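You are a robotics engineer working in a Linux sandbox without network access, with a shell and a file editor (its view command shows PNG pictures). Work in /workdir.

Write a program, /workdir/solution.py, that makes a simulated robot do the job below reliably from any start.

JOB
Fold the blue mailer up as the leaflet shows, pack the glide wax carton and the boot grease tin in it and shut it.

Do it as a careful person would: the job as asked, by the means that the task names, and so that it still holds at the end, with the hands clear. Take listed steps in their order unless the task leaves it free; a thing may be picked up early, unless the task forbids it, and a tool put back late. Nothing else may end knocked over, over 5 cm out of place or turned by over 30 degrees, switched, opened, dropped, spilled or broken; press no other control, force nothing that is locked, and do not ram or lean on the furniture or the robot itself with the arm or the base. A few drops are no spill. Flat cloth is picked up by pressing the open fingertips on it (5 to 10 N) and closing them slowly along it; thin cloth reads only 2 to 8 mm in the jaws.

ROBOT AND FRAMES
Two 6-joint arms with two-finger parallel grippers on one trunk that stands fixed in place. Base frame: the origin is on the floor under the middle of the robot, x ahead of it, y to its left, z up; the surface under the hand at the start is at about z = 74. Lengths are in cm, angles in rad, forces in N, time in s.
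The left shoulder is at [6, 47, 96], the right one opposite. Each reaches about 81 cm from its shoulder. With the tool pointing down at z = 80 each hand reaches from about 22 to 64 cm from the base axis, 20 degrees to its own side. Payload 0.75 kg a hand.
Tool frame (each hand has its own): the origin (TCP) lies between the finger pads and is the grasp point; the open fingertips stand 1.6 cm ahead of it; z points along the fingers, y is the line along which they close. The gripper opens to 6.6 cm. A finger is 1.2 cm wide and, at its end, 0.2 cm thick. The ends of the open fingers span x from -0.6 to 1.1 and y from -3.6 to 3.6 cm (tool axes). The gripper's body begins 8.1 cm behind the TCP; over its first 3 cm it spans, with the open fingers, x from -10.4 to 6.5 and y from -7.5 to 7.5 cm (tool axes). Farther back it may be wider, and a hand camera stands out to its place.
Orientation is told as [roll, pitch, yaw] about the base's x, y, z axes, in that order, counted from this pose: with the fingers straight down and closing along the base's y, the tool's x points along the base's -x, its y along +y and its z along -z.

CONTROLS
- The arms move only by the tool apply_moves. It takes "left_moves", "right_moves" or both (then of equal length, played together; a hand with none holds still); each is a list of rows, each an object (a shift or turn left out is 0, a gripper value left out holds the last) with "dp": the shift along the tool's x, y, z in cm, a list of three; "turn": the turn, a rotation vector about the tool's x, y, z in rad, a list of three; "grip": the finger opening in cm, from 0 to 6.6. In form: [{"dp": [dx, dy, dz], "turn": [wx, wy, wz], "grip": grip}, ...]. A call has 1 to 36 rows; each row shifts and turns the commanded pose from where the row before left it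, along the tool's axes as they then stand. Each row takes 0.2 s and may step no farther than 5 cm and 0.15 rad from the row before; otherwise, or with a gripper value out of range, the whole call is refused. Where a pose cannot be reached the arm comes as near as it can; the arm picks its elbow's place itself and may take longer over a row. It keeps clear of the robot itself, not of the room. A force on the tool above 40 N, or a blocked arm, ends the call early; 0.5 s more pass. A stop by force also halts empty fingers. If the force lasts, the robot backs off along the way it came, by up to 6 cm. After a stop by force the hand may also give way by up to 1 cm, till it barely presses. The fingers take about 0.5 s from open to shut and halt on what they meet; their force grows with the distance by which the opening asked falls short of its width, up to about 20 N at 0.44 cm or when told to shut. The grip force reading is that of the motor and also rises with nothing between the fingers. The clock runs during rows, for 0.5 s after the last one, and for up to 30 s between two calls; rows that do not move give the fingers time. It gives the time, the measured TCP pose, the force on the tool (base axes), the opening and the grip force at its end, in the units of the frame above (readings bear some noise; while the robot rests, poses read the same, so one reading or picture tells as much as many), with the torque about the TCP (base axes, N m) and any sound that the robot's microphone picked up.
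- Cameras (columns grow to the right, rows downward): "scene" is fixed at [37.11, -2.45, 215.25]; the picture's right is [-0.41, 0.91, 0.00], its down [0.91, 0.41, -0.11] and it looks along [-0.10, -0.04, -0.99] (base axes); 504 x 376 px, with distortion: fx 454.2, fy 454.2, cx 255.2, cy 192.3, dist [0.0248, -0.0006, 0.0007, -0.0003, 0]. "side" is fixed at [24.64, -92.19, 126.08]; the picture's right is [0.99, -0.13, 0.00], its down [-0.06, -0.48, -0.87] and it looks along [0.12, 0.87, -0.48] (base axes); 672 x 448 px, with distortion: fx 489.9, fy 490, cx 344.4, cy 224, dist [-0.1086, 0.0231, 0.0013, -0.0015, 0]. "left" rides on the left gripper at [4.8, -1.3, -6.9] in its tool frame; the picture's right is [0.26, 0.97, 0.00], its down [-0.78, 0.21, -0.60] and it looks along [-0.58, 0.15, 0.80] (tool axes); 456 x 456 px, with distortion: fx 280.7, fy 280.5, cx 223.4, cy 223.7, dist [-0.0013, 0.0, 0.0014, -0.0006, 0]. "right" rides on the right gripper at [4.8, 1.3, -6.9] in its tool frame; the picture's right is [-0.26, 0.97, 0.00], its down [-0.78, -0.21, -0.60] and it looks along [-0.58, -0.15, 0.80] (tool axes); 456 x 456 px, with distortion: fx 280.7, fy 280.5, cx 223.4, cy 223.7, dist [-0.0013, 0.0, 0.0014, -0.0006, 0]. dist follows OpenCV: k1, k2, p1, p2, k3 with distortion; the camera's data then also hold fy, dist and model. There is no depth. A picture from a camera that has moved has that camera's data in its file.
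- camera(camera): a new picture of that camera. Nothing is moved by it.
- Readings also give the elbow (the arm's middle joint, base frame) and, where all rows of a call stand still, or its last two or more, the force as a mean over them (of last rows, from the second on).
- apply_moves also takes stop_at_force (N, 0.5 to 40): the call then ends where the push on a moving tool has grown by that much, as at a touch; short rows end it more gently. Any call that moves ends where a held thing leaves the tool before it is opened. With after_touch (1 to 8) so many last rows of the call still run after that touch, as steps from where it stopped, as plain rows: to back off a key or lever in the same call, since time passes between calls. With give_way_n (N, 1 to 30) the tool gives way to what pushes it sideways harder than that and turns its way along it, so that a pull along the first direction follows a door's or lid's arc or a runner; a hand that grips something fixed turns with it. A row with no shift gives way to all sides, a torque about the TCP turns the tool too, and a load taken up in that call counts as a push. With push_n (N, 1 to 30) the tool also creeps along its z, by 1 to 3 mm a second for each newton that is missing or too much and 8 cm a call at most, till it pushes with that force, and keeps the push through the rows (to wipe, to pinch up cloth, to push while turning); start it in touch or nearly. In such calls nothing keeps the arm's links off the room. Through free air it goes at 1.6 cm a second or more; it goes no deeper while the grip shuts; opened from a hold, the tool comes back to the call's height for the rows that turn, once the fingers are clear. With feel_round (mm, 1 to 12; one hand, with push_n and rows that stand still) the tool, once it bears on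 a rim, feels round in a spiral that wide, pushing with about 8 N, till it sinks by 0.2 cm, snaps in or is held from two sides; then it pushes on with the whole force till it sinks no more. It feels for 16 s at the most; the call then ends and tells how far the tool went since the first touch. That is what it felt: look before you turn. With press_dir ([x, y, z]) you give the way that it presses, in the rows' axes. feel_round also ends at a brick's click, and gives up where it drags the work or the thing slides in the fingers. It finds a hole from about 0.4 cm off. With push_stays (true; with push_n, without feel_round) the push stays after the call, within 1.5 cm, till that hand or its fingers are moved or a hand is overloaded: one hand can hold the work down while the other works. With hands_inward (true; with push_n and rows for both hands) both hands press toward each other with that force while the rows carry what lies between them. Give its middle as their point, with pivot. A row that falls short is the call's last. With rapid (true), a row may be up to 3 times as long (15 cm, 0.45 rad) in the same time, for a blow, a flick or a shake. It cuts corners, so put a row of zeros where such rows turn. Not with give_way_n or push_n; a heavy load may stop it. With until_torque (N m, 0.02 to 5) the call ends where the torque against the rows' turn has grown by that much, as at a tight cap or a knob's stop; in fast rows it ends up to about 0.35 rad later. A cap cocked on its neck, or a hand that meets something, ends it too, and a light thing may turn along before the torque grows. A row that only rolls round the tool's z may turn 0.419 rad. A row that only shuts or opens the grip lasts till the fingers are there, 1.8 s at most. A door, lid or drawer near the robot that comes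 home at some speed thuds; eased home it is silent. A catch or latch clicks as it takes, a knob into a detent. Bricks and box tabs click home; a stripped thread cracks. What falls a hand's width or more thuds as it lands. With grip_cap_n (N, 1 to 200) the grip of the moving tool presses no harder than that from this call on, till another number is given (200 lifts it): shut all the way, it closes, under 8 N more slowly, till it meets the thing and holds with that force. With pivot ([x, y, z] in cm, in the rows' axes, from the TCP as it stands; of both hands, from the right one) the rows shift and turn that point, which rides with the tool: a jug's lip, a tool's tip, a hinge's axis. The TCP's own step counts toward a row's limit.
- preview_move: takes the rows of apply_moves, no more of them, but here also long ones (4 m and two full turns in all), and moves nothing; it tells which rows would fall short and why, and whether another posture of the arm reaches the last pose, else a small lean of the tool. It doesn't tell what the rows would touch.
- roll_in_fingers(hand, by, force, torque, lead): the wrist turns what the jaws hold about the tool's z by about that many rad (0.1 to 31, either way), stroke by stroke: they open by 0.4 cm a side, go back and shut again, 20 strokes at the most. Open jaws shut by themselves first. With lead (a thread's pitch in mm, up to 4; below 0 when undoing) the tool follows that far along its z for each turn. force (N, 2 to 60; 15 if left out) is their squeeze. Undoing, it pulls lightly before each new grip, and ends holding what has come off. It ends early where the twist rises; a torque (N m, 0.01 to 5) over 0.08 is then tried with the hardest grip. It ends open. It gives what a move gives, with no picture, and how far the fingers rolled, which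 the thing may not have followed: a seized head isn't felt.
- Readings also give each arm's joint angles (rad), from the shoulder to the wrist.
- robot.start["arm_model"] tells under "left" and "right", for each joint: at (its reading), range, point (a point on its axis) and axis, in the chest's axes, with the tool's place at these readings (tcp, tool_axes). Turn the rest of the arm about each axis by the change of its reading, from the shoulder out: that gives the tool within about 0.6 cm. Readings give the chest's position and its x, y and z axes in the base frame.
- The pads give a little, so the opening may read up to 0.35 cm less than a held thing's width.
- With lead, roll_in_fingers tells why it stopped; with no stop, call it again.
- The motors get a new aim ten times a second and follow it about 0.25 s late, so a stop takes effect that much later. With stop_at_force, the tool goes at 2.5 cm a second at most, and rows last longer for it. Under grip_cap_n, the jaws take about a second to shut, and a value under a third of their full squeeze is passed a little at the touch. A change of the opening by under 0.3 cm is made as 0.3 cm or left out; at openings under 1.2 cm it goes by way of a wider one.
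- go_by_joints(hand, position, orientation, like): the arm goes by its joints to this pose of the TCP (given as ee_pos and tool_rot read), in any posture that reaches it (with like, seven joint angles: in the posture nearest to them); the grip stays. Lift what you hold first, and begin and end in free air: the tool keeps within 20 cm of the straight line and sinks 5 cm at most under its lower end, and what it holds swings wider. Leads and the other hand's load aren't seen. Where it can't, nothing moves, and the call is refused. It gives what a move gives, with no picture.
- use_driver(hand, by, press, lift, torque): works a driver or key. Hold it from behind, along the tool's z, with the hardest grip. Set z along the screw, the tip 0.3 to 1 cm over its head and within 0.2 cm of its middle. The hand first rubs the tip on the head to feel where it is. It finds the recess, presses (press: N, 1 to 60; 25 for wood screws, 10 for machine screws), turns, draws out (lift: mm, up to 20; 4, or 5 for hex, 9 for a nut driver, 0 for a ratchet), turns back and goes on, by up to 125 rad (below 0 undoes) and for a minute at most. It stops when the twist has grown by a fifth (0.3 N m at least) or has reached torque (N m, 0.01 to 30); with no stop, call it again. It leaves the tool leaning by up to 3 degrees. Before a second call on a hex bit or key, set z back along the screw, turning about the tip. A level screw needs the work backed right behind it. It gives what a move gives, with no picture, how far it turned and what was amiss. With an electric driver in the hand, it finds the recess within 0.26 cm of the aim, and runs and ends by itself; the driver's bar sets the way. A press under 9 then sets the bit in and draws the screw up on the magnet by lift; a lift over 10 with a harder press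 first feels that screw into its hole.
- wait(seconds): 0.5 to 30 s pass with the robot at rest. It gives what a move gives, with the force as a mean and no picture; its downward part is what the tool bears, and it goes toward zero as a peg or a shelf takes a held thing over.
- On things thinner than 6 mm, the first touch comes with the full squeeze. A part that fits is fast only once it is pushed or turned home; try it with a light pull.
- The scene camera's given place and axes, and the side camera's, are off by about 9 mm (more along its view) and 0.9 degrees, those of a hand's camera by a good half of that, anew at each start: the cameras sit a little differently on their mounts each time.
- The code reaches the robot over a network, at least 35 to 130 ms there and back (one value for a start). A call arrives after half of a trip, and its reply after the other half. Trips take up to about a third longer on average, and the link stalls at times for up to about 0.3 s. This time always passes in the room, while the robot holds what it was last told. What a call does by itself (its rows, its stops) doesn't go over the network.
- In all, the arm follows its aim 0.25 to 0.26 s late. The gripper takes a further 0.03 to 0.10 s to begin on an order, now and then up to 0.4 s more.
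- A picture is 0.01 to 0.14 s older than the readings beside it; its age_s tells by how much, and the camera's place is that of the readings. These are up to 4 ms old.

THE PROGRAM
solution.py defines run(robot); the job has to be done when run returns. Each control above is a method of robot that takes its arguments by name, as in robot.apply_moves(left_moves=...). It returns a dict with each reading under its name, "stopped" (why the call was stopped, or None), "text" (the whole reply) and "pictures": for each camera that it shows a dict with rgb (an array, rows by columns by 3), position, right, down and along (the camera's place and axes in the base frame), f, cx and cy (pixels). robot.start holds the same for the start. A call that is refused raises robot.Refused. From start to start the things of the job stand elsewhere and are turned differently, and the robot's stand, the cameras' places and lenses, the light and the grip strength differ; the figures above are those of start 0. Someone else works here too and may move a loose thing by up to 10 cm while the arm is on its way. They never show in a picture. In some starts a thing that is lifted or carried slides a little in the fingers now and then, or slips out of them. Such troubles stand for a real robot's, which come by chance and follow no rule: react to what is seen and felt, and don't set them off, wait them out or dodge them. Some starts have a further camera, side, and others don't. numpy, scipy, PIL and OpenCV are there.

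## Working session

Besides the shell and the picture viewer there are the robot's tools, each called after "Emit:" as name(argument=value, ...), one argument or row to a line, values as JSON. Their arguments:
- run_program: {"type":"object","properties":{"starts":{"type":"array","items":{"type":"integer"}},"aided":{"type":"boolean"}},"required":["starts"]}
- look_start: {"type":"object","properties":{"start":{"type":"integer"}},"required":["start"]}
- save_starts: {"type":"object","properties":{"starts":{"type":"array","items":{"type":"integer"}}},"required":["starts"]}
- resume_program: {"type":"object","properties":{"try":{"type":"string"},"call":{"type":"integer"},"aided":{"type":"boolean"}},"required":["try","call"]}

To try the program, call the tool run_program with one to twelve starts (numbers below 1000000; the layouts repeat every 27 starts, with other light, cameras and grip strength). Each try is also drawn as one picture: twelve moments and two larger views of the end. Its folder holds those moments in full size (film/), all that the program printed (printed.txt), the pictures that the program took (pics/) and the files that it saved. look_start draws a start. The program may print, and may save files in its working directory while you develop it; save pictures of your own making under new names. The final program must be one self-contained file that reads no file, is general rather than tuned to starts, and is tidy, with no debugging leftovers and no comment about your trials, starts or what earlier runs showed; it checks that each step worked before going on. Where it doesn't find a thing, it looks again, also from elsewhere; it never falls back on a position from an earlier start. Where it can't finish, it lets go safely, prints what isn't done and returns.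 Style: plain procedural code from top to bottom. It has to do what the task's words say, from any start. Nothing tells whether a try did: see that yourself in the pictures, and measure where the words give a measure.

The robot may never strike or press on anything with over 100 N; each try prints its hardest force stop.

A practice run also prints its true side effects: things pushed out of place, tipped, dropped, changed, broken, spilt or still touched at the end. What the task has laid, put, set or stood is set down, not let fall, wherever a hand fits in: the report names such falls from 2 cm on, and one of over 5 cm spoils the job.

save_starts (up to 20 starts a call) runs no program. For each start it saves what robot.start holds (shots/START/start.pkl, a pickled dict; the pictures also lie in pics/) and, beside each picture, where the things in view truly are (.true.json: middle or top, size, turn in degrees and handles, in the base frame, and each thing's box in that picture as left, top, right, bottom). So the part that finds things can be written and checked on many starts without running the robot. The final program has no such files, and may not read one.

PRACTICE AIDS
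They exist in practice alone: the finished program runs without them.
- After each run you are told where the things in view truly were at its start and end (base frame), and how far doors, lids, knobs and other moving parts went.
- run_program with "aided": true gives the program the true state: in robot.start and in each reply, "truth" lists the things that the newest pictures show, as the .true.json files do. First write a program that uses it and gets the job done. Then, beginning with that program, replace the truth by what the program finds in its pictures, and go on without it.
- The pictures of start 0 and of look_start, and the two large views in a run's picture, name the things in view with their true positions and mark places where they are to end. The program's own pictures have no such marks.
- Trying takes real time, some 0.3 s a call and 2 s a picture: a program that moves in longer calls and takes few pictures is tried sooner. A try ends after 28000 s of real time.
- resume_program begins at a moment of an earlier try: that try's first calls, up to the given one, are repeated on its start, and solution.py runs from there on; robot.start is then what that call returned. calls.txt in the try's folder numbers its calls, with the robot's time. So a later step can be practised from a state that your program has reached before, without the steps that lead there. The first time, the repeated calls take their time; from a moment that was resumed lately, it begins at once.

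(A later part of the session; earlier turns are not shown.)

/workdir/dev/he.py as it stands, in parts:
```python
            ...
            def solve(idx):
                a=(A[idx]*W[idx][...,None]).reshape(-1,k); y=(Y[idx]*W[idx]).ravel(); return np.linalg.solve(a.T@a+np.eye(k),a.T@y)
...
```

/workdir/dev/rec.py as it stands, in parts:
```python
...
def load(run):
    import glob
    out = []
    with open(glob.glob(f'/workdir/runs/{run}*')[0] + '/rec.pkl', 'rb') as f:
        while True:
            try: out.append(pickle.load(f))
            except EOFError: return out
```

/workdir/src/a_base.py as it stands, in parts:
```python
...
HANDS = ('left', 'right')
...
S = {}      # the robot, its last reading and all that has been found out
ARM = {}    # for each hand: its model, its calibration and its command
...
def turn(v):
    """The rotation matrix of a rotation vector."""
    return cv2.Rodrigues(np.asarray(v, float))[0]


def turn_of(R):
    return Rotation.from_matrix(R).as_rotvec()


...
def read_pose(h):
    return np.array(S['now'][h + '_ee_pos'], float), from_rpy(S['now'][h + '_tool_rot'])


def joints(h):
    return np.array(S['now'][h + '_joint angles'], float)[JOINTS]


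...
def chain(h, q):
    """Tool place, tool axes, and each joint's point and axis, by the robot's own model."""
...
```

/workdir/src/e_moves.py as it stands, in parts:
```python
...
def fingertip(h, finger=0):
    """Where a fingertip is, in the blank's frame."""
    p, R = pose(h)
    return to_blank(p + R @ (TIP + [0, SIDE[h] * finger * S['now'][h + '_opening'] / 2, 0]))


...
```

```bash
cd /workdir; ls runs | tail -6; for s in 0 2 10 24; do echo "--- $s"; grep -v near runs/048_start$s/log.txt | cut -c1-210; done
```

```text
046_start13
047_start13
048_start0
048_start10
048_start2
048_start24
--- 0
0 == get_ready
51 cal 22 0.86 [32.405,-15.185,0.084]
51 gauge [0.005,-0.285,-0.003]
53 SAVED get_ready t 92
53 == clear_table
69 picked [0.58,37.04,0.69] e [0.1,-0,0.1] F [-1,-0,4] 0.0 M[32.4,-14.9],5  
85 picked [-1.33,30.46,0.62] e [-0,0.1,0] F [1,-1,7] 4.1 M[32.4,-14.9],5  
91 down [15.31,42.96,0.69] e [0,-0.1,0.2] F [-1,1,4] 4.1 M[32.4,-14.9],5  
119 picked [-2.05,-29.39,0.48] e [-0.2,-0,-0.1] F [1,-0,3] 5.06 M[32.4,-14.9],5  
123 down [9.18,-30.56,0.46] e [0.1,0.1,0.1] F [-2,1,8] 5.06 M[32.4,-14.9],5  
135 obs r M[32.4,-14.9],5 
149 dragged [3.42,-9.72,0.39] e [2,-0.6,0.9] F [-3,-11,20] 0.0 M[28.9,-3.3],10  
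158 obs r M[28.9,-3.1],10 
158 SAVED clear_table t 261
158 == raise_walls
170 obs r M[28.8,-3.1],10 
180 ease [8.72,-14.07,0.5] e [-0,0.7,0.5] F [12,2,-8] 6.6 M[28.7,-2.9],10 rbe=5 
181 up [8.71,-12.07,4.26] e [0.4,1.1,1.4] F [5,-6,-1] 6.6 M[28.7,-2.8],10 rbe=52 
189 obs r M[28.7,-2.8],10 rbe=36
197 under [8.73,-12.6,1.53] e [0.2,0,0.1] F [-6,-4,5] 2.98 M[28.7,-2.8],10 rbe=36 
198 top [8.83,-6.15,2.12] e [0.4,-0.3,-0.1] F [-6,-8,4] 3.0 M[28.7,-2.8],10 rbe=149 
206 obs r M[28.7,-2.8],10 rbe=86
208 SAVED ear t 343
212 obs l M[28.7,-2.9],10 rbe=86
224 obs l M[27.6,0.2],0 rbe=86
230 wall t41 [5.36,-9.87,2.91] e [0.4,-0.4,0.3] F [2,1,4] 0.22 M[24.9,-0.2],-2,t1 B=13 F=1 rbe=89 
232 down t9 [7.05,-8.99,3.36] e [0,0,0.4] F [-5,-7,3] 0.22 M[25.6,0.2],1,t3 B=-7 F=-1 L=6 T=2 rbe=90 
238 obs l M[27.9,0.4],0 T=1 rbe=86
246 rocked t-15 [9.19,-8.93,4.86] e [-0.1,0.1,-0.1] F [-10,-10,0] 0.22 M[28.5,0.5],0,t4 B=-11 L=1 T=1 rbe=86 rfe=-4 
250 obs l M[28.5,0.5],0,t4 B=-11 L=1 T=1 rbe=86 rfe=-4
253   STOP None ["e arm can: row 1 (row 1: the arm would meet the robot's body; short by 0.4 cm and 0.0 rad)"]
262 obs l M[28.5,0.5],0,t4 B=-10 L=1 T=1 rbe=86 rfe=-4
265   STOP None ["e arm can: row 1 (row 1: the arm would meet the robot's body; short by 1.0 cm and 0.0 rad)"]
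274 obs l M[28.6,0.5],0,t4 B=-9 L=1 T=1 rbe=86 rfe=-4
277   STOP None ["e arm can: row 1 (row 1: the arm would meet the robot's body; short by 0.9 cm and 0.0 rad)"]
286 obs l M[28.6,0.5],0,t5 B=-9 L=1 T=1 rbe=86 rfe=-4
286 TROUBLE the left hand cannot get hold of the front wall
--- 2
0 == get_ready
51 cal 22 0.79 [33.58,10.852,0.671]
51 gauge [-0.52,-0.048,0.008]
53 SAVED get_ready t 92
53 == clear_table
69 picked [20.42,24.82,0.58] e [-0,-0.1,-0] F [-1,-1,4] 4.13 M[34.1,10.9],38  
76 down [28.15,18.57,0.54] e [0,-0.1,0.2] F [-2,0,9] 4.13 M[34.1,10.9],38  
103 picked [-7.22,-37.91,0.58] e [-0,0,-0] F [2,0,5] 5.08 M[34.1,10.9],38  
107 down [-12.04,-41.38,0.52] e [-0.1,-0,0.1] F [-3,-2,5] 5.08 M[34.1,10.9],38  
119 obs r M[34.1,10.9],38 
133 dragged [-0.24,-8.53,0.45] e [0.6,0.6,0.9] F [6,5,3] 0.0 M[31.6,-0.7],24  
142 obs r M[31.6,-0.8],24 
158 dragged [0.83,-8.64,0.41] e [0.7,0.5,0.9] F [5,7,-4] 0.0 M[30.1,-2.1],20  
167 obs r M[30.1,-2.1],20 
182 dragged [1.18,-8.51,0.5] e [0.7,0.6,1] F [6,6,-5] 0.0 M[29.1,-2.6],17  
191 obs r M[29.1,-2.6],17 
191 TROUBLE the blank does not slide into place
--- 10
0 == get_ready
51 cal 22 0.77 [34.183,-5.699,-0.685]
51 gauge [-0.317,0.001,-0.005]
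53 SAVED get_ready t 94
53 == clear_table
74 picked [-16.55,25.13,0.53] e [-0.1,0.1,-0.1] F [2,-1,5] 4.1 M[34.5,-5.7],-39  
82 down [-13.93,33.07,0.54] e [0.3,-0.3,0.1] F [-1,1,4] 4.1 M[34.5,-5.7],-39  
109 picked [27.99,-21.82,0.66] e [0,-0,0.1] F [-3,0,5] 5.08 M[34.5,-5.7],-39  
115 down [29.04,-20.28,0.62] e [-0.2,0.2,0.1] F [3,1,6] 5.08 M[34.5,-5.7],-39  
127 obs r M[34.5,-5.7],-39 
141 dragged [5.78,-7.83,0.36] e [1.3,-0.2,0.9] F [-5,-10,13] 0.0 M[32.5,-2],-22  
150 obs r M[32.4,-1.9],-22 
166 dragged [4.12,-7.95,0.37] e [0.7,0.3,0.9] F [-5,-7,3] 0.0 M[31.3,-1.8],-18  
175 obs r M[31.3,-1.8],-18 
190 dragged [3.88,-8.05,0.41] e [0.7,0.3,0.9] F [-6,-7,4] 0.0 M[30.9,-1.7],-15  
199 obs r M[30.9,-1.7],-15 
199 TROUBLE the blank does not slide into place
--- 24
0 == get_ready
23   STOP None ["rm can: row 12 (row 12: the arm would meet the robot's body; short by 0.4 cm and 0.07 rad)"]
46   STOP None ["rm can: row 13 (row 13: the arm would meet the robot's body; short by 0.7 cm and 0.14 rad)"]
50 cal 22 4.9 [23.201,0.919,-0.045]
50 gauge [0.001,-0.281,-0.006]
52 SAVED get_ready t 82
52 == clear_table
68 picked [17.18,28.77,0.41] e [-0.1,0,-0.2] F [0,0,4] 4.11 M[23.2,1.2],-2  
72 down [19.8,28.69,0.57] e [0.3,-0.3,0.2] F [-2,1,5] 4.11 M[23.2,1.2],-2  
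100 picked [23.78,-15.72,0.27] e [-0.3,-0.2,-0.3] F [9,7,-0] 5.06 M[23.2,1.2],-2  
105 down [25.4,-28.64,0.23] e [0.3,0.1,-0] F [1,1,4] 5.06 M[23.2,1.2],-2  
117 obs r M[23.2,1.2],-2 
131 dragged [6,-7.19,0.29] e [-1.1,1.6,0.8] F [-12,-3,13] 0.0 M[26.4,-0.8],3  
140 obs r M[26.8,-0.9],3 
155 dragged [2.2,-7.18,0.29] e [-0.9,1.6,0.8] F [-10,-3,14] 0.0 M[27,-1.1],4  
164 obs r M[27.2,-1.2],4 
177 dragged [2.17,-7.25,0.35] e [-0.5,1.6,0.8] F [-8,-3,14] 0.0 M[27.3,-1.1],4  
186 obs r M[27.3,-1.1],4 
186 TROUBLE the blank does not slide into place
```

```bash
cd /workdir && ls runs/048_start0 runs/048_start0/pics | head -120 | tr '\n' ' '; sed -n '222,234p' runs/048_start0/calls.txt | cut -c1-200; cat dev/rec.py dev/mont.py
```

```text
runs/048_start0: calls.txt film film.png log.txt obs.pkl pics printed.txt rec.pkl solution.py state_clear_table.pkl state_ear.pkl state_get_ready.pkl  runs/048_start0/pics: 000_left.json 000_left.png 000_right.json 000_right.png 000_scene.json 000_scene.png 000_side.json 000_side.png 004_scene.json 004_scene.png 007_left.json 007_left.png 010_left.json 010_left.png 012_left.json 012_left.png 015_left.json 015_left.png 017_left.json 017_left.png 019_left.json 019_left.png 022_left.json 022_left.png 024_left.json 024_left.png 027_left.json 027_left.png 030_left.json 030_left.png 032_left.json 032_left.png 036_right.json 036_right.png 039_right.json 039_right.png 041_right.json 041_right.png 043_right.json 043_right.png 046_right.json 046_right.png 048_right.json 048_right.png 051_right.json 051_right.png 053_right.json 053_right.png 056_right.json 056_right.png 060_right.json 060_right.png 063_right.json 063_right.png 065_scene.json 065_scene.png 069_left.json 069_left.png 070_scene.json 070_scene.png 073_left.json 073_left.png 074_scene.json 074_scene.png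 078_left.json 078_left.png 091_left.json 091_left.png 092_scene.json 092_scene.png 096_left.json 096_left.png 118_left.json 118_left.png 119_scene.json 119_scene.png 124_right.json 124_right.png 125_scene.json 125_scene.png 128_right.json 128_right.png 129_scene.json 129_scene.png 132_right.json 132_right.png 154_right.json 154_right.png 155_scene.json 155_scene.png 159_right.json 159_right.png 160_scene.json 160_scene.png 185_right.json 185_right.png 186_scene.json 186_scene.png 197_right.json 197_right.png 198_scene.json 198_scene.png 218_right.json 218_right.png 219_scene.json 222 361.9 s camera
223 362.0 s camera
224 363.0 s wait
225 365.0 s apply_moves
226 365.8 s apply_moves
227 366.6 s apply_moves
228 367.4 s apply_moves
229 368.8 s apply_moves
230 374.0 s apply_moves
231 377.5 s wait
232 380.4 s apply_moves
233 382.6 s apply_moves
234 384.9 s apply_moves
"""Development wrapper: records every call and reply."""
import pickle, time, os
class Rec:
    def __init__(self, robot):
        self.r = robot; self.start = robot.start; self.Refused = robot.Refused; self.n = 0
        self.f = open('rec.pkl', 'wb'); self.dump('start', {}, robot.start)
    def dump(self, name, kw, r):
        d = dict(r); d['pictures'] = {k: dict(v) for k, v in (r.get('pictures') or {}).items()}
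        pickle.dump((self.n, name, kw, d, time.time()), self.f); self.f.flush()
    def __getattr__(self, name):
        def call(**kw):
            r = getattr(self.r, name)(**kw); self.n += 1; self.dump(name, kw, r); self.last = r
            return r
        return call
def load(run):
    import glob
    out = []
    with open(glob.glob(f'/workdir/runs/{run}*')[0] + '/rec.pkl', 'rb') as f:
        while True:
            try: out.append(pickle.load(f))
            except EOFError: return out
import sys,glob,cv2,numpy as np,os
# usage: mont.py run pattern cols size [first last]
d=glob.glob(f'/workdir/runs/{sys.argv[1]}*')[0]
fs=sorted(f for p in sys.argv[2].split(',') for f in glob.glob(f'{d}/pics/*{p}*.png'))
if len(sys.argv)>5: fs=[f for f in fs if int(sys.argv[5])<=int(os.path.basename(f).split('_')[0])<=int(sys.argv[6])]
cols=int(sys.argv[3]);sz=int(sys.argv[4])
ims=[]
for f in fs:
    i=cv2.imread(f)
    if i.shape[0]==i.shape[1]: i=i[::-1,::-1]
    else:
        h,w=i.shape[:2]; i=i[:,(w-h)//2:(w+h)//2]
    i=cv2.resize(i,(sz,sz),interpolation=cv2.INTER_AREA if sz<i.shape[0] else cv2.INTER_CUBIC).copy()
    cv2.putText(i,os.path.basename(f)[:-4],(3,14),0,0.5,(0,255,255),1); ims.append(i)
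while len(ims)%cols: ims.append(ims[0]*0)
cv2.imwrite('/workdir/v/a.png',np.vstack([np.hstack(ims[i:i+cols]) for i in range(0,len(ims),cols)]))
```

View /workdir/runs/048_start0/film.png

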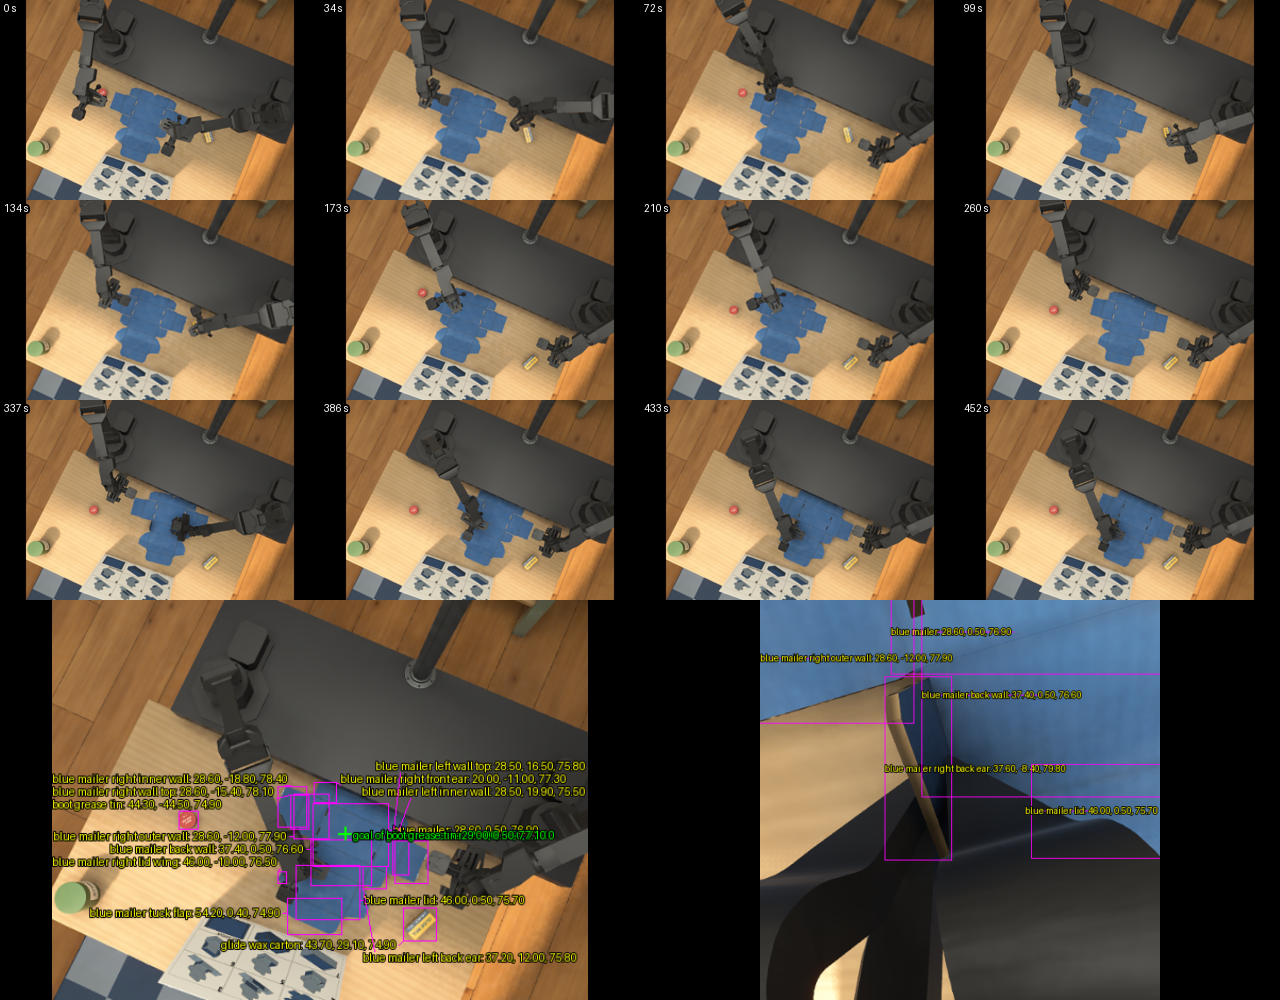

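```bash
cd /workdir && cat > /tmp/a.py <<'E'
import sys; sys.path.insert(0,'dev')
from rec import load
import numpy as np
R=load('048_start0')
for n,name,kw,d,t in R:
    if 208<=n<=250 and name!='camera':
        T={x['name'].replace('blue mailer ',''):x for x in d.get('truth') or []}
        m=T.get('blue mailer',{})
        print(n,name,len(kw.get('right_moves',[])),d.get('right_ee_pos'),d.get('right_tool_rot'),d.get('right_opening'),d.get('right_gripper_force'),d.get('right_ft_force'),m.get('centre'),m.get('tilt'),T.get('back wall',{}).get('now'),T.get('right back ear',{}).get('centre'))
E
python3 /tmp/a.py; ls runs; grep -l "wall t4" runs/*/log.txt | head -20
```

```text
208 apply_moves 0 [28.99, -29.63, 93.58] [-0.024, -0.18, 1.587] 6.58 0.1 [5.4, 2.9, -1.4] [28.7, -2.9, 74.2] 0 -0.0 [38.9, -10.4, 76.6]
209 apply_moves 0 [28.95, -29.65, 93.57] [-0.024, -0.178, 1.587] 6.58 0.0 [4.1, 3.1, -1.2] [28.7, -2.9, 74.2] 0 None [38.9, -10.4, 76.6]
212 wait 0 [28.94, -29.65, 93.56] [-0.024, -0.178, 1.587] 6.58 0.0 [3.6, 2.0, -0.7] [28.7, -2.9, 74.2] 0 None [38.9, -10.4, 76.6]
213 apply_moves 16 [40.49, -11.87, 87.7] [-0.002, -0.022, 0.187] 4.46 0.0 [-7.5, -8.7, 0.0] [28.7, -2.9, 74.2] 0 -0.0 [38.9, -10.4, 76.6]
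214 apply_moves 2 [40.16, -9.92, 84.85] [-0.002, -0.021, 0.182] 4.46 0.1 [-7.3, -8.3, 1.7] [28.7, -2.9, 74.2] 0 -0.0 [38.9, -10.4, 76.6]
215 apply_moves 6 [40.26, -9.88, 77.89] [-0.003, -0.021, 0.182] 4.46 0.1 [0.8, 1.8, 3.1] [28.7, -2.9, 74.2] 0 -0.0 [38.9, -10.4, 76.6]
216 apply_moves 1 [39.99, -9.98, 77.32] [-0.003, -0.012, 0.18] 4.46 0.0 [1.7, 1.5, 3.3] [28.7, -2.9, 74.2] 0 -0.0 [38.9, -10.4, 76.6]
217 apply_moves 1 [39.89, -10.11, 77.08] [-0.005, -0.008, 0.18] 4.46 0.0 [1.3, 1.4, 2.9] [28.7, -2.9, 74.2] 0 -0.0 [38.9, -10.4, 76.6]
218 apply_moves 3 [39.78, -10.22, 76.99] [-0.005, -0.007, 0.183] 0.22 19.7 [1.6, 1.9, 5.3] [28.7, -2.9, 74.2] 0 -0.0 [38.8, -10.3, 76.7]
219 apply_moves 8 [37.23, -8.95, 76.98] [-0.004, -0.007, 0.005] 0.19 20.1 [9.3, 10.9, -4.6] [27.6, 0.2, 74.2] 0 -0.0 [36.2, -8.8, 76.7]
220 apply_moves 3 [37.23, -8.95, 76.99] [-0.004, -0.007, 0.005] 2.5 0.2 [-1.3, -2.0, 0.3] [27.6, 0.2, 74.2] 0 -0.0 [36.2, -9.0, 76.6]
221 apply_moves 0 [37.23, -8.95, 76.99] [-0.004, -0.007, 0.005] 2.5 0.1 [-1.6, -2.1, 0.3] [27.6, 0.2, 74.2] 0 -0.0 [36.2, -9.0, 76.6]
224 wait 0 [37.23, -8.95, 76.99] [-0.004, -0.007, 0.005] 2.5 0.0 [-2.1, -1.5, 0.3] [27.6, 0.2, 74.2] 0 -0.0 [36.2, -9.0, 76.6]
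225 apply_moves 7 [37.29, -8.83, 77.14] [0.0, 0.42, 0.009] 2.5 0.0 [-10.9, -10.8, 3.5] [27.6, 0.2, 74.2] 0 -0.0 [36.2, -9.0, 76.6]
226 apply_moves 1 [37.2, -8.66, 77.19] [0.007, 0.43, 0.009] 2.5 0.0 [-11.1, -10.6, 2.5] [27.6, 0.2, 74.2] 0 -0.0 [36.2, -9.0, 76.6]
227 apply_moves 1 [37.08, -8.7, 77.25] [0.004, 0.436, 0.009] 2.5 0.2 [8.4, 8.4, -6.7] [27.6, 0.2, 74.2] 0 -0.0 [36.2, -9.0, 76.6]
228 apply_moves 1 [37.01, -8.8, 77.19] [0.007, 0.431, 0.005] 2.5 0.0 [13.2, 12.7, -6.4] [27.6, 0.2, 74.2] 0 -0.0 [36.2, -9.0, 76.6]
229 apply_moves 3 [37.01, -8.8, 77.22] [0.009, 0.431, 0.007] 0.19 20.2 [4.4, 2.9, 0.5] [27.6, 0.3, 74.2] 0 -0.0 [36.3, -8.7, 76.7]
230 apply_moves 23 [32.21, -9.68, 78.18] [-0.002, -0.715, -0.008] 0.22 20.2 [1.9, 1.2, 4.3] [24.9, -0.2, 74.3] 1 12.6 [32.5, -9.5, 77.5]
231 wait 0 [32.18, -9.72, 78.13] [-0.003, -0.717, -0.005] 0.22 19.9 [0.9, 0.9, 4.7] [24.9, -0.3, 74.3] 1 12.6 [32.5, -9.6, 77.5]
232 apply_moves 11 [34.8, -8.77, 78.91] [-0.002, -0.168, 0.01] 0.22 19.9 [-5.2, -7.0, 2.6] [25.6, 0.2, 76.6] 3 -6.6 [34.7, -8.7, 78.2]
233 apply_moves 8 [37.17, -8.69, 79.03] [0.002, -0.166, 0.012] 0.19 20.0 [-8.0, -9.6, 1.8] [28.0, 0.4, 76.6] 3 -6.7 [37.1, -8.6, 78.3]
234 apply_moves 3 [37.17, -8.7, 79.03] [0.002, -0.166, 0.012] 2.5 0.0 [-1.9, -2.0, 0.0] [27.9, 0.4, 74.2] 0 -0.0 [36.6, -8.7, 76.7]
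235 apply_moves 0 [37.18, -8.69, 79.04] [0.002, -0.166, 0.012] 2.5 0.1 [-1.3, -2.4, -1.0] [27.9, 0.4, 74.2] 0 -0.0 [36.6, -8.7, 76.7]
238 wait 0 [37.18, -8.69, 79.04] [0.002, -0.166, 0.012] 2.5 0.0 [-2.9, -3.0, 0.3] [27.9, 0.4, 74.2] 0 -0.0 [36.6, -8.7, 76.7]
239 apply_moves 4 [37.64, -8.6, 77.58] [0.012, 0.075, 0.008] 2.5 0.0 [-8.6, -9.0, 2.3] [27.9, 0.4, 74.2] 0 -0.0 [36.6, -8.7, 76.7]
240 apply_moves 1 [37.61, -8.55, 77.3] [0.005, 0.082, 0.005] 2.5 0.0 [-4.4, -6.2, 2.0] [27.9, 0.4, 74.2] 0 -0.0 [36.6, -8.7, 76.7]
241 apply_moves 1 [37.54, -8.45, 77.23] [0.007, 0.08, 0.005] 2.5 0.0 [-3.1, -4.4, 3.7] [27.9, 0.4, 74.2] 0 -0.0 [36.6, -8.7, 76.7]
242 apply_moves 1 [37.53, -8.44, 77.22] [0.005, 0.08, 0.006] 2.5 0.0 [-2.8, -2.5, 3.8] [27.9, 0.4, 74.2] 0 -0.0 [36.6, -8.7, 76.7]
243 apply_moves 1 [37.53, -8.44, 77.21] [0.005, 0.08, 0.006] 2.5 0.1 [-2.4, -2.8, 3.9] [27.9, 0.4, 74.2] 0 -0.0 [36.6, -8.7, 76.7]
244 apply_moves 3 [37.48, -8.45, 77.11] [0.005, 0.084, 0.007] 0.22 20.3 [-6.1, -6.6, 3.1] [27.9, 0.6, 74.2] 0 -0.1 [36.6, -8.3, 76.7]
245 apply_moves 5 [36.84, -8.8, 77.74] [-0.003, -0.119, -0.003] 0.22 19.6 [7.8, 11.8, -3.7] [28.1, 0.5, 74.2] 0 10.2 [36.1, -8.7, 77.2]
246 apply_moves 8 [38.46, -8.55, 80.36] [-0.002, 0.253, 0.011] 0.22 20.1 [-10.3, -9.6, 0.3] [28.5, 0.5, 77.2] 4 -10.8 [37.5, -8.5, 80.0]
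247 apply_moves 0 [38.46, -8.53, 80.37] [0.0, 0.253, 0.011] 0.19 20.0 [-10.0, -10.4, 0.8] [28.5, 0.5, 77.2] 4 -10.8 [37.5, -8.5, 80.0]
250 wait 0 [38.47, -8.53, 80.37] [0.0, 0.253, 0.011] 0.19 19.6 [-9.7, -9.4, 0.2] [28.5, 0.5, 77.2] 4 -10.8 [37.5, -8.4, 80.1]
003_start0
004_start13
005_start13
006_start13
007_start13
008_start13
008_start26
009_start13
010_start13
011_start13
012_start13
013_start13
014_start13
015_start13
016_start13
017_start13
018_start13
019_start13
020_start13
021_start13
022_start13
023_start13
024_start13
025_start13
026_start13
027_start13
028_start13
029_start13
030_start13
031_start13
032_start13
033_start13
034_start13
035_start13
036_start13
037_start13
038_start13
039_start13
040_start13
041_start13
042_start13
043_start13
044_start13
045_start13
046_start13
047_start13
048_start0
048_start10
048_start2
048_start24
runs/035_start13/log.txt
runs/048_start0/log.txt
```

```bash
cd /workdir && ls runs/048_start0/pics | grep png | tail -24 | tr '\n' ' '; ls runs/048_start0/film; grep -h -E "wall t4|down t|rocked" runs/0[2-4]*_start13/log.txt | cut -c1-170 | head -30
```

```text
185_right.png 186_scene.png 197_right.png 198_scene.png 218_right.png 219_scene.png 236_right.png 237_scene.png 242_left.png 243_scene.png 254_left.png 255_scene.png 269_left.png 270_scene.png 281_left.png 282_scene.png 293_left.png 294_scene.png 305_left.png 306_scene.png 317_left.png 318_scene.png 320_side.png 321_scene.png 00_0s.png
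01_34s.png
02_72s.png
03_99s.png
04_134s.png
05_173s.png
06_210s.png
07_260s.png
08_337s.png
09_386s.png
10_433s.png
11_452s.png
14 rocked t-19 [8.45,-8.69,2.42] e [0.2,0.3,0.5] F [-10,-10,2] 0.17 M[28.1,0.6],-1,t6 B=-4 L=10 T=1 llw=1 rbe=90 rfe=-2 
15 SAVED rocked
11 down t17 [6.65,-8.83,3.15] e [0,0.2,-0] F [-6,-9,3] 0.17 M[32.3,0.6],0,t43 B=20 L=21 T=3 rbe=90 
21 rocked t-15 [9.38,-8.99,4.87] e [0.1,0,-0.1] F [-10,-9,2] 0.17 M[29.3,0.6],1,t30 B=19 L=6 T=1 rbe=84 
21 SAVED rocked
32 down t0 [-6.35,3.7,4.37] e [-0.4,-1.4,1.5] F [-9,10,20] 0.2 M[36.5,0.5],1 B=18 F=90 L=4 T=1? lbe=1 lfe=-1 rbe=84 
8 wall t42 [5.37,-9.23,3.42] e [0.4,0.2,0.8] F [0,-1,14] 0.17 M[28.5,0.2],-2 B=65 rbe=90 
10 down t9 [7.24,-8.9,3.04] e [0.2,0.1,0.1] F [-6,-8,1] 0.17 M[28.4,0.4],-1 B=31 rbe=90 
21 rocked t-15 [9.51,-8.94,4.94] e [0.3,0.1,-0] F [-9,-8,2] 0.17 M[30.5,0.6],0,t40 B=30 L=2 rbe=87 
21 SAVED rocked
30 down t1 [-5.51,5.02,5.08] e [0.3,-1,1.5] F [-5,12,21] 0.25 M[29.5,0.5],-1 B=29 F=87 lbe=1 rbe=85 
```

```bash
cd /workdir && cat > /tmp/a.py <<'E'
import sys,pickle; sys.path.insert(0,'dev')
from rec import load
import numpy as np
exec(open('dev/env.py').read())
for st,lo,hi in ((2,122,160),(10,130,168),(24,120,157),(0,138,150)):
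    run='048_start%d'%st
    R=load(run); s,a=pickle.load(open('runs/%s/state_get_ready.pkl'%run,'rb')); S.update(s); ARM.update(a)
    print(run)
    for n,name,kw,d,t in R:
        if lo<=n<=hi and name=='apply_moves':
            S['now']=d
            T={x['name'].replace('blue mailer ',''):x for x in d.get('truth') or []}
            m=T['blue mailer']; S['place']=np.array([*m['centre'][:2],np.radians(m['yaw']+90)])+S['gauge']
            l,r=fingertip('left'),fingertip('right')
            if min(l[2],r[2])<0.8: print(n,len(kw.get('left_moves',[])),len(kw.get('right_moves',[])),np.round(l,1),np.round(d['left_ft_force']),np.round(r,1),np.round(d['right_ft_force']),m['centre'][:2],m['yaw']+90)
E
cat dev/env.py; python3 /tmp/a.py
```

```text
import sys, os, pickle, numpy as np
sys.path.insert(0, '/workdir/dev')
exec(compile(open('/workdir/solution.py').read(), '/workdir/solution.py', 'exec'), globals())
def state(run, tag):
    import glob
    s, a = pickle.load(open(glob.glob('/workdir/runs/%s*' % run)[0] + '/state_%s.pkl' % tag, 'rb')); S.update(s); ARM.update(a)
np.set_printoptions(precision=2, suppress=True, linewidth=150)
048_start2
123 4 0 [6.4 6.  0.8] [-5.  4.  5.] [-16.6 -20.9  17.8] [-4. -4.  0.] [34.1, 10.9] 38.0
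124 2 0 [6.4 5.9 0.5] [-7.  5.  5.] [-16.6 -20.9  17.8] [-4. -4. -0.] [34.1, 10.9] 38.0
125 1 0 [6.4 5.8 0.4] [-6.  4.  7.] [-16.6 -20.9  17.8] [-3. -4.  0.] [34.1, 10.9] 38.0
126 0 16 [6.3 5.8 0.3] [-5.  3.  7.] [ -1.5 -12.   11.8] [-11. -12.  -1.] [34.2, 10.9] 38.0
127 0 2 [6.3 5.8 0.3] [-5.  4.  7.] [ -1.6 -10.    8.6] [2. 2. 4.] [34.2, 10.9] 38.0
128 0 6 [6.3 5.9 0.3] [-4.  3.  6.] [-0.1 -8.5  1.9] [ -9. -12.   3.] [34.2, 10.8] 38.0
129 0 4 [6.3 5.8 0.4] [-3.  4.  6.] [-0.1 -8.4  1. ] [ -7. -10.   3.] [34.2, 10.8] 38.0
130 0 3 [6.3 5.8 0.4] [-3.  3.  6.] [ 0.  -8.3  0.7] [-7. -8.  3.] [34.2, 10.8] 38.0
131 0 1 [6.3 5.8 0.4] [-5.  3.  6.] [ 0.  -8.4  0.5] [ -9. -13.   5.] [34.2, 10.8] 38.0
132 0 1 [6.3 5.8 0.4] [-3.  3.  6.] [ 0.1 -8.3  0.4] [-4. -6.  6.] [34.2, 10.8] 38.0
133 24 24 [5.7 4.7 0.4] [-5. 15. 18.] [-6.4 -8.3  0.4] [6. 5. 3.] [31.6, -0.7] 24.0
134 5 0 [6.  4.4 0.8] [-0. -2. -7.] [-6.4 -8.2  0.5] [ 6.  6. -2.] [31.6, -0.8] 24.0
135 7 0 [ 7.2  8.4 12.1] [  8. -10.  -4.] [-6.5 -8.3  0.4] [ 5.  5. -1.] [31.6, -0.8] 24.0
147 4 0 [5.8 6.1 0.8] [-2.  2.  5.] [-15.  -24.6  17.9] [ 4.  3. -2.] [31.6, -0.8] 24.0
148 2 0 [5.7 6.1 0.5] [-2.  4.  4.] [-15.1 -24.6  17.9] [ 4.  2. -2.] [31.6, -0.8] 24.0
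149 1 0 [5.7 6.1 0.4] [-3.  4.  5.] [-15.1 -24.6  17.9] [ 5.  2. -2.] [31.6, -0.8] 24.0
150 1 0 [5.7 6.  0.4] [-5.  6. 10.] [-15.1 -24.6  17.9] [ 4.  3. -2.] [31.6, -0.8] 24.0
151 0 16 [5.7 6.1 0.3] [-4.  6. 10.] [  0.1 -12.   12.1] [-6. -6.  2.] [31.7, -0.9] 24.0
152 0 2 [5.7 6.1 0.3] [-5.  6. 11.] [ 0.1 -9.9  9.2] [-6. -7.  4.] [31.7, -0.9] 24.0
153 0 6 [5.7 6.  0.4] [-4.  6. 11.] [ 1.  -8.   2.4] [-6. -7.  4.] [31.7, -0.9] 24.0
154 0 4 [5.7 6.  0.4] [-4.  5. 10.] [ 1.2 -8.   1.7] [-5. -7.  4.] [31.7, -0.9] 24.0
155 0 4 [5.7 6.  0.4] [-3.  5. 10.] [ 1.1 -8.   0.8] [-5. -6.  4.] [31.7, -0.9] 24.0
156 0 2 [5.8 5.9 0.4] [-3.  5. 10.] [ 1.1 -8.   0.5] [-5. -6.  4.] [31.7, -0.9] 24.0
157 0 1 [5.8 5.9 0.4] [-4.  4. 10.] [ 1.2 -7.9  0.5] [-6. -7.  7.] [31.7, -0.9] 24.0
158 9 9 [5.2 6.3 0.4] [-6. 11.  7.] [-2.9 -8.2  0.4] [ 5.  7. -4.] [30.1, -2.1] 20.0
159 3 0 [5.6 6.  1. ] [-1.  1. -8.] [-3.  -8.1  0.4] [ 6.  6. -4.] [30.1, -2.1] 20.0
160 7 0 [ 6.5 10.  11.9] [  8. -10.  -4.] [-3.  -8.   0.5] [ 4.  6. -4.] [30.1, -2.1] 20.0
048_start10
132 3 0 [1.3 8.6 0.5] [-2.  4.  3.] [ 16.8 -21.1  17.4] [1. 2. 2.] [34.5, -5.7] -39.0
133 1 0 [1.3 8.7 0.4] [-5.  7.  7.] [ 16.8 -21.   17.4] [ 1. -0.  1.] [34.5, -5.8] -39.0
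134 0 17 [1.4 8.7 0.4] [-4.  6.  7.] [  6.1 -10.2  11.6] [-5. -4.  2.] [34.5, -5.8] -39.0
135 0 2 [1.4 8.7 0.4] [-5.  5.  6.] [ 6.2 -8.2  8.6] [-5. -6.  3.] [34.5, -5.8] -39.0
136 0 6 [1.4 8.7 0.4] [-5.  6.  6.] [ 4.9 -6.7  1.9] [-5. -5.  4.] [34.5, -5.8] -39.0
137 0 4 [1.4 8.7 0.4] [-4.  4.  7.] [ 4.8 -6.5  1. ] [-4. -4.  4.] [34.5, -5.8] -39.0
138 0 3 [1.4 8.7 0.4] [-3.  5.  6.] [ 4.8 -6.5  0.6] [-3. -4.  5.] [34.5, -5.8] -39.0
139 0 1 [1.4 8.7 0.4] [-4.  6.  7.] [ 4.9 -6.5  0.4] [-5. -5.  7.] [34.5, -5.8] -39.0
140 0 1 [1.4 8.7 0.4] [-2.  6.  6.] [ 4.8 -6.5  0.3] [-6. -8. 13.] [34.5, -5.8] -39.0
141 17 17 [-7.   6.2  0.5] [ 8. -8. -1.] [ 4.9 -5.8  0.4] [ -5. -10.  13.] [32.5, -2.0] -22.0
142 3 0 [-6.1  5.8  1.4] [ 1. -2. -7.] [ 4.9 -5.9  0.4] [ -5. -11.  13.] [32.4, -1.9] -21.0
143 7 0 [-8.3  9.8 12.5] [ 6. -9. -4.] [ 4.9 -5.9  0.4] [ -5. -10.  13.] [32.4, -1.9] -21.0
156 2 0 [2.6 7.8 0.4] [-6.  7.  4.] [  6.3 -27.2  18.1] [ 3.  3. -1.] [32.4, -1.9] -22.0
157 1 0 [2.6 7.7 0.4] [-7.  9.  8.] [  6.2 -27.3  18.1] [ 3.  3. -1.] [32.5, -1.9] -22.0
158 0 16 [2.6 7.8 0.5] [-5.  6.  7.] [  4.6 -10.8  12.2] [-6. -5.  1.] [32.5, -2.0] -22.0
159 0 2 [2.6 7.8 0.4] [-6.  6.  6.] [ 4.5 -8.9  8.9] [-6. -7.  2.] [32.5, -2.0] -22.0
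160 0 6 [2.7 7.7 0.4] [-4.  5.  7.] [ 3.9 -6.9  2.1] [-6. -7.  4.] [32.5, -2.0] -22.0
161 0 4 [2.7 7.7 0.4] [-5.  6.  6.] [ 3.9 -6.8  1.4] [-4. -6.  5.] [32.5, -2.0] -22.0
162 0 4 [2.6 7.7 0.4] [-4.  5.  6.] [ 3.8 -6.7  0.7] [-3. -3.  5.] [32.6, -2.0] -22.0
163 0 1 [2.6 7.8 0.4] [-4.  5.  5.] [ 3.8 -6.6  0.6] [-3. -3.  3.] [32.6, -2.1] -22.0
164 0 1 [2.6 7.8 0.5] [-4.  5.  7.] [ 3.8 -6.5  0.4] [-1. -0.  5.] [32.6, -2.1] -22.0
165 0 1 [2.6 7.8 0.5] [-4.  3.  6.] [ 3.8 -6.5  0.3] [-3. -6. 10.] [32.6, -2.1] -22.0
166 16 16 [-5.   6.6  0.5] [  7. -10.  -6.] [ 4.3 -6.9  0.4] [-5. -7.  3.] [31.3, -1.8] -18.0
167 2 0 [-4.6  6.3  1.4] [ 1.  0. -6.] [ 4.3 -6.8  0.4] [-5. -6.  3.] [31.3, -1.8] -18.0
168 7 0 [-6.5 10.3 12.3] [ 5. -9. -5.] [ 4.2 -6.8  0.4] [-3. -6.  2.] [31.3, -1.8] -18.0
048_start24
121 4 0 [8.6 7.7 0.7] [-3.  4.  4.] [  0.9 -27.1  17.6] [ 4.  4. -1.] [23.2, 1.2] -2.0
122 1 0 [8.5 7.7 0.4] [-4.  6.  4.] [  1.  -27.1  17.6] [ 4.  4. -0.] [23.2, 1.2] -2.0
123 1 0 [8.5 7.6 0.4] [-3.  7.  7.] [  1.  -27.1  17.6] [ 4.  3. -0.] [23.2, 1.2] -2.0
124 0 15 [8.6 7.6 0.3] [-4.  4.  6.] [  7.3 -12.3  11.6] [-4. -6.  3.] [23.2, 1.2] -2.0
125 0 2 [8.6 7.7 0.3] [-3.  5.  6.] [  7.3 -10.3   8.4] [-5. -6.  3.] [23.2, 1.1] -2.0
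126 0 6 [8.4 7.8 0.3] [-3.  4.  6.] [ 7.4 -8.1  1.5] [-4. -6.  4.] [23.2, 1.1] -3.0
127 0 4 [8.4 7.8 0.3] [-4.  4.  6.] [ 7.3 -8.   0.8] [-5. -7.  4.] [23.2, 1.1] -3.0
128 0 1 [8.4 7.8 0.3] [-2.  3.  6.] [ 7.4 -8.   0.5] [-5. -6.  4.] [23.2, 1.1] -3.0
129 0 1 [8.3 7.8 0.3] [-3.  3.  7.] [ 7.4 -8.   0.4] [-2. -4.  4.] [23.3, 1.1] -3.0
130 0 1 [8.3 7.8 0.3] [-2.  4.  6.] [ 7.3 -8.   0.3] [-5. -8. 12.] [23.3, 1.1] -3.0
131 9 9 [8.5 7.5 0.3] [-8. 11. 17.] [ 7.8 -7.9  0.3] [-12.  -3.  13.] [26.4, -0.8] 3.0
132 2 0 [8.7 7.5 0.8] [ 3. -3. -7.] [ 7.7 -7.9  0.3] [-11.  -4.  14.] [26.5, -0.8] 3.0
133 7 0 [ 8.2 11.5 12.1] [ 8. -8. -5.] [ 7.8 -7.9  0.3] [-8. -1. 13.] [26.7, -0.8] 3.0
134 0 4 [ 8.1 11.7 12. ] [ 7. -8. -4.] [ 8.  -7.8  0.4] [ 1.  2. -4.] [26.8, -0.9] 3.0
145 4 0 [5.5 7.2 0.6] [-5.  6.  3.] [ -0.8 -28.5  17.5] [ 4.  3. -2.] [26.8, -0.9] 3.0
146 1 0 [5.5 7.1 0.4] [-4.  7.  4.] [ -0.8 -28.5  17.5] [ 4.  3. -2.] [26.8, -0.9] 3.0
147 1 0 [5.4 7.  0.3] [-4.  6.  6.] [ -0.9 -28.5  17.5] [ 3.  4. -3.] [26.9, -0.9] 3.0
148 0 16 [5.5 7.1 0.3] [-3.  5.  6.] [  3.3 -12.2  11.4] [-4. -6.  2.] [26.9, -1.0] 3.0
149 0 2 [5.5 7.1 0.3] [-3.  5.  6.] [  3.3 -10.2   8.4] [-4. -6.  2.] [26.9, -1.0] 3.0
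150 0 6 [5.5 7.1 0.3] [-2.  4.  6.] [ 3.5 -8.3  1.4] [-4. -5.  5.] [26.9, -1.0] 3.0
151 0 4 [5.5 7.  0.3] [-3.  5.  6.] [ 3.4 -8.1  0.7] [-4. -5.  4.] [26.9, -1.0] 3.0
152 0 1 [5.5 7.  0.3] [-2.  4.  7.] [ 3.4 -8.1  0.5] [-4. -5.  5.] [26.9, -1.0] 3.0
153 0 1 [5.5 7.  0.3] [-3.  4.  7.] [ 3.4 -8.1  0.4] [-5. -6.  7.] [26.9, -1.0] 3.0
154 0 1 [5.5 7.  0.3] [-2.  4.  6.] [ 3.4 -8.1  0.3] [ -7. -10.  12.] [26.9, -1.0] 3.0
155 8 8 [5.3 7.3 0.3] [-5. 11.  7.] [ 3.3 -8.1  0.3] [-10.  -3.  14.] [27.0, -1.1] 4.0
156 3 0 [5.8 7.  0.9] [ 0. -1. -6.] [ 3.4 -8.1  0.3] [-10.  -3.  14.] [27.0, -1.1] 4.0
157 7 0 [ 5.2 11.2 12.1] [ 7. -8. -4.] [ 3.4 -8.1  0.3] [-9. -2. 14.] [27.0, -1.1] 4.0
048_start0
139 4 0 [4.3 7.5 0.7] [-8. 12.  4.] [ -2.4 -26.9  17.4] [ 6. -0. -1.] [32.4, -14.9] 5.0
140 1 0 [4.2 7.5 0.5] [-7. 11.  4.] [ -2.5 -26.9  17.4] [ 5.  1. -0.] [32.4, -14.9] 5.0
141 1 0 [4.3 7.5 0.3] [-8. 12.  5.] [ -2.5 -26.9  17.4] [ 6.  1. -1.] [32.4, -14.9] 5.0
142 1 0 [4.3 7.4 0.3] [-8. 14.  7.] [ -2.6 -26.8  17.4] [ 5.  0. -1.] [32.5, -15.0] 5.0
143 0 17 [4.3 7.4 0.3] [-6. 10.  7.] [  1.7 -12.4  11.3] [-7. -4.  1.] [32.5, -15.0] 5.0
144 0 2 [4.3 7.4 0.3] [-7. 10.  7.] [  1.8 -10.4   8.1] [ 0. -0.  4.] [32.5, -15.0] 5.0
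145 0 6 [4.3 7.4 0.3] [-5.  9.  6.] [ 2.  -8.4  1.6] [-6. -4.  4.] [32.5, -15.1] 5.0
146 0 4 [4.3 7.4 0.3] [-5.  9.  6.] [ 2.  -8.3  0.7] [-6. -5.  4.] [32.5, -15.1] 5.0
147 0 1 [4.3 7.5 0.2] [-4.  8.  6.] [ 2.1 -8.3  0.4] [-5. -4.  6.] [32.5, -15.1] 5.0
148 0 1 [4.3 7.5 0.2] [-4.  8.  6.] [ 2.1 -8.3  0.4] [-5. -4.  9.] [32.5, -15.1] 5.0
149 17 17 [2.8 8.8 0.1] [  7. -11.   1.] [ 2.2 -8.4  0.4] [ -3. -11.  20.] [28.9, -3.3] 10.0
150 2 0 [3.3 8.  1. ] [-0.  1. -6.] [ 2.1 -8.5  0.4] [ -3. -11.  19.] [28.9, -3.2] 10.0
```

```bash
cd /workdir && cat > /tmp/k.py <<'E'
import sys,pickle; sys.path.insert(0,'dev')
from rec import load
exec(open('dev/env.py').read())
for run in ('048_start2','048_start10'):
    R=load(run); s,a=pickle.load(open('runs/%s/state_get_ready.pkl'%run,'rb')); S.update(s); ARM.update(a)
    for h in HANDS:
        ARM[h]['cal']=ARM[h]['cal']*0
        S['now']=R[0][3]; p,A=read_pose(h); X=[];Y=[];Q=[]
        for n,name,kw,d,t in R[1:]:
            if name!='apply_moves': continue
            S['now']=d
            for row in kw.get(h+'_moves',[]):
                p=p+A@np.array(row['dp']); A=A@turn(row.get('turn',[0,0,0]))
            if h+'_moves' not in kw: continue
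            q=joints(h); at,B_,pts,ax=chain(h,q); pr,Rr=read_pose(h)
            J=np.vstack([np.cross(ax,at-pts).T,ax.T])
            dq=np.linalg.solve(J,np.r_[p-pr,turn_of(A@Rr.T)])
            J[:3]/=100
            tau=J.T@np.r_[d[h+'_ft_force'],d[h+'_moment']]
            X.append(dq);Y.append(tau);Q.append(q)
        X=np.array(X);Y=np.array(Y)
        print(run,h,len(X))
        for j in range(6):
            M=np.c_[-Y[:,j],np.ones(len(X))]; c=np.linalg.lstsq(M,X[:,j],rcond=None)[0]
            print('  j',j,'k %.0f off %.4f res %.4f range dq %.3f %.3f'%(1/c[0],c[1],np.std(M@c-X[:,j]),X[:,j].min(),X[:,j].max()), 'tau sd %.2f'%Y[:,j].std())
E
python3 /tmp/k.py
```

```text
048_start2 left 67
  j 0 k 169 off 0.0022 res 0.0057 range dq -0.007 0.037 tau sd 0.47
  j 1 k 175 off 0.0018 res 0.0085 range dq -0.029 0.022 tau sd 1.56
  j 2 k 346 off 0.0013 res 0.0044 range dq -0.017 0.016 tau sd 2.35
  j 3 k 58 off 0.0093 res 0.0101 range dq -0.007 0.030 tau sd 0.20
  j 4 k 618 off -0.0041 res 0.0055 range dq -0.016 0.011 tau sd 1.43
  j 5 k -44 off -0.0069 res 0.0080 range dq -0.024 0.008 tau sd 0.05
048_start2 right 67
  j 0 k -32829 off 0.0008 res 0.0024 range dq -0.007 0.006 tau sd 0.43
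  j 1 k 215 off -0.0001 res 0.0100 range dq -0.029 0.017 tau sd 1.28
  j 2 k 531 off 0.0008 res 0.0068 range dq -0.021 0.016 tau sd 2.48
  j 3 k 134 off -0.0060 res 0.0062 range dq -0.018 0.008 tau sd 0.18
  j 4 k 641 off -0.0014 res 0.0065 range dq -0.019 0.014 tau sd 1.60
  j 5 k -54 off 0.0017 res 0.0045 range dq -0.013 0.012 tau sd 0.05
048_start10 left 71
  j 0 k 393 off 0.0017 res 0.0042 range dq -0.009 0.020 tau sd 0.47
  j 1 k 218 off 0.0059 res 0.0098 range dq -0.019 0.020 tau sd 1.32
  j 2 k 387 off -0.0057 res 0.0048 range dq -0.027 0.014 tau sd 2.75
  j 3 k 110 off -0.0079 res 0.0073 range dq -0.019 0.012 tau sd 0.21
  j 4 k 3393 off 0.0026 res 0.0051 range dq -0.010 0.017 tau sd 1.65
  j 5 k -54 off 0.0063 res 0.0066 range dq -0.007 0.021 tau sd 0.06
048_start10 right 71
  j 0 k 239 off -0.0008 res 0.0048 range dq -0.009 0.025 tau sd 0.35
  j 1 k 174 off -0.0005 res 0.0078 range dq -0.024 0.016 tau sd 1.42
  j 2 k 432 off 0.0018 res 0.0041 range dq -0.016 0.015 tau sd 1.93
  j 3 k 49 off 0.0016 res 0.0105 range dq -0.017 0.025 tau sd 0.18
  j 4 k 571 off -0.0035 res 0.0052 range dq -0.016 0.008 tau sd 1.17
  j 5 k -17 off -0.0069 res 0.0093 range dq -0.031 0.011 tau sd 0.06
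```

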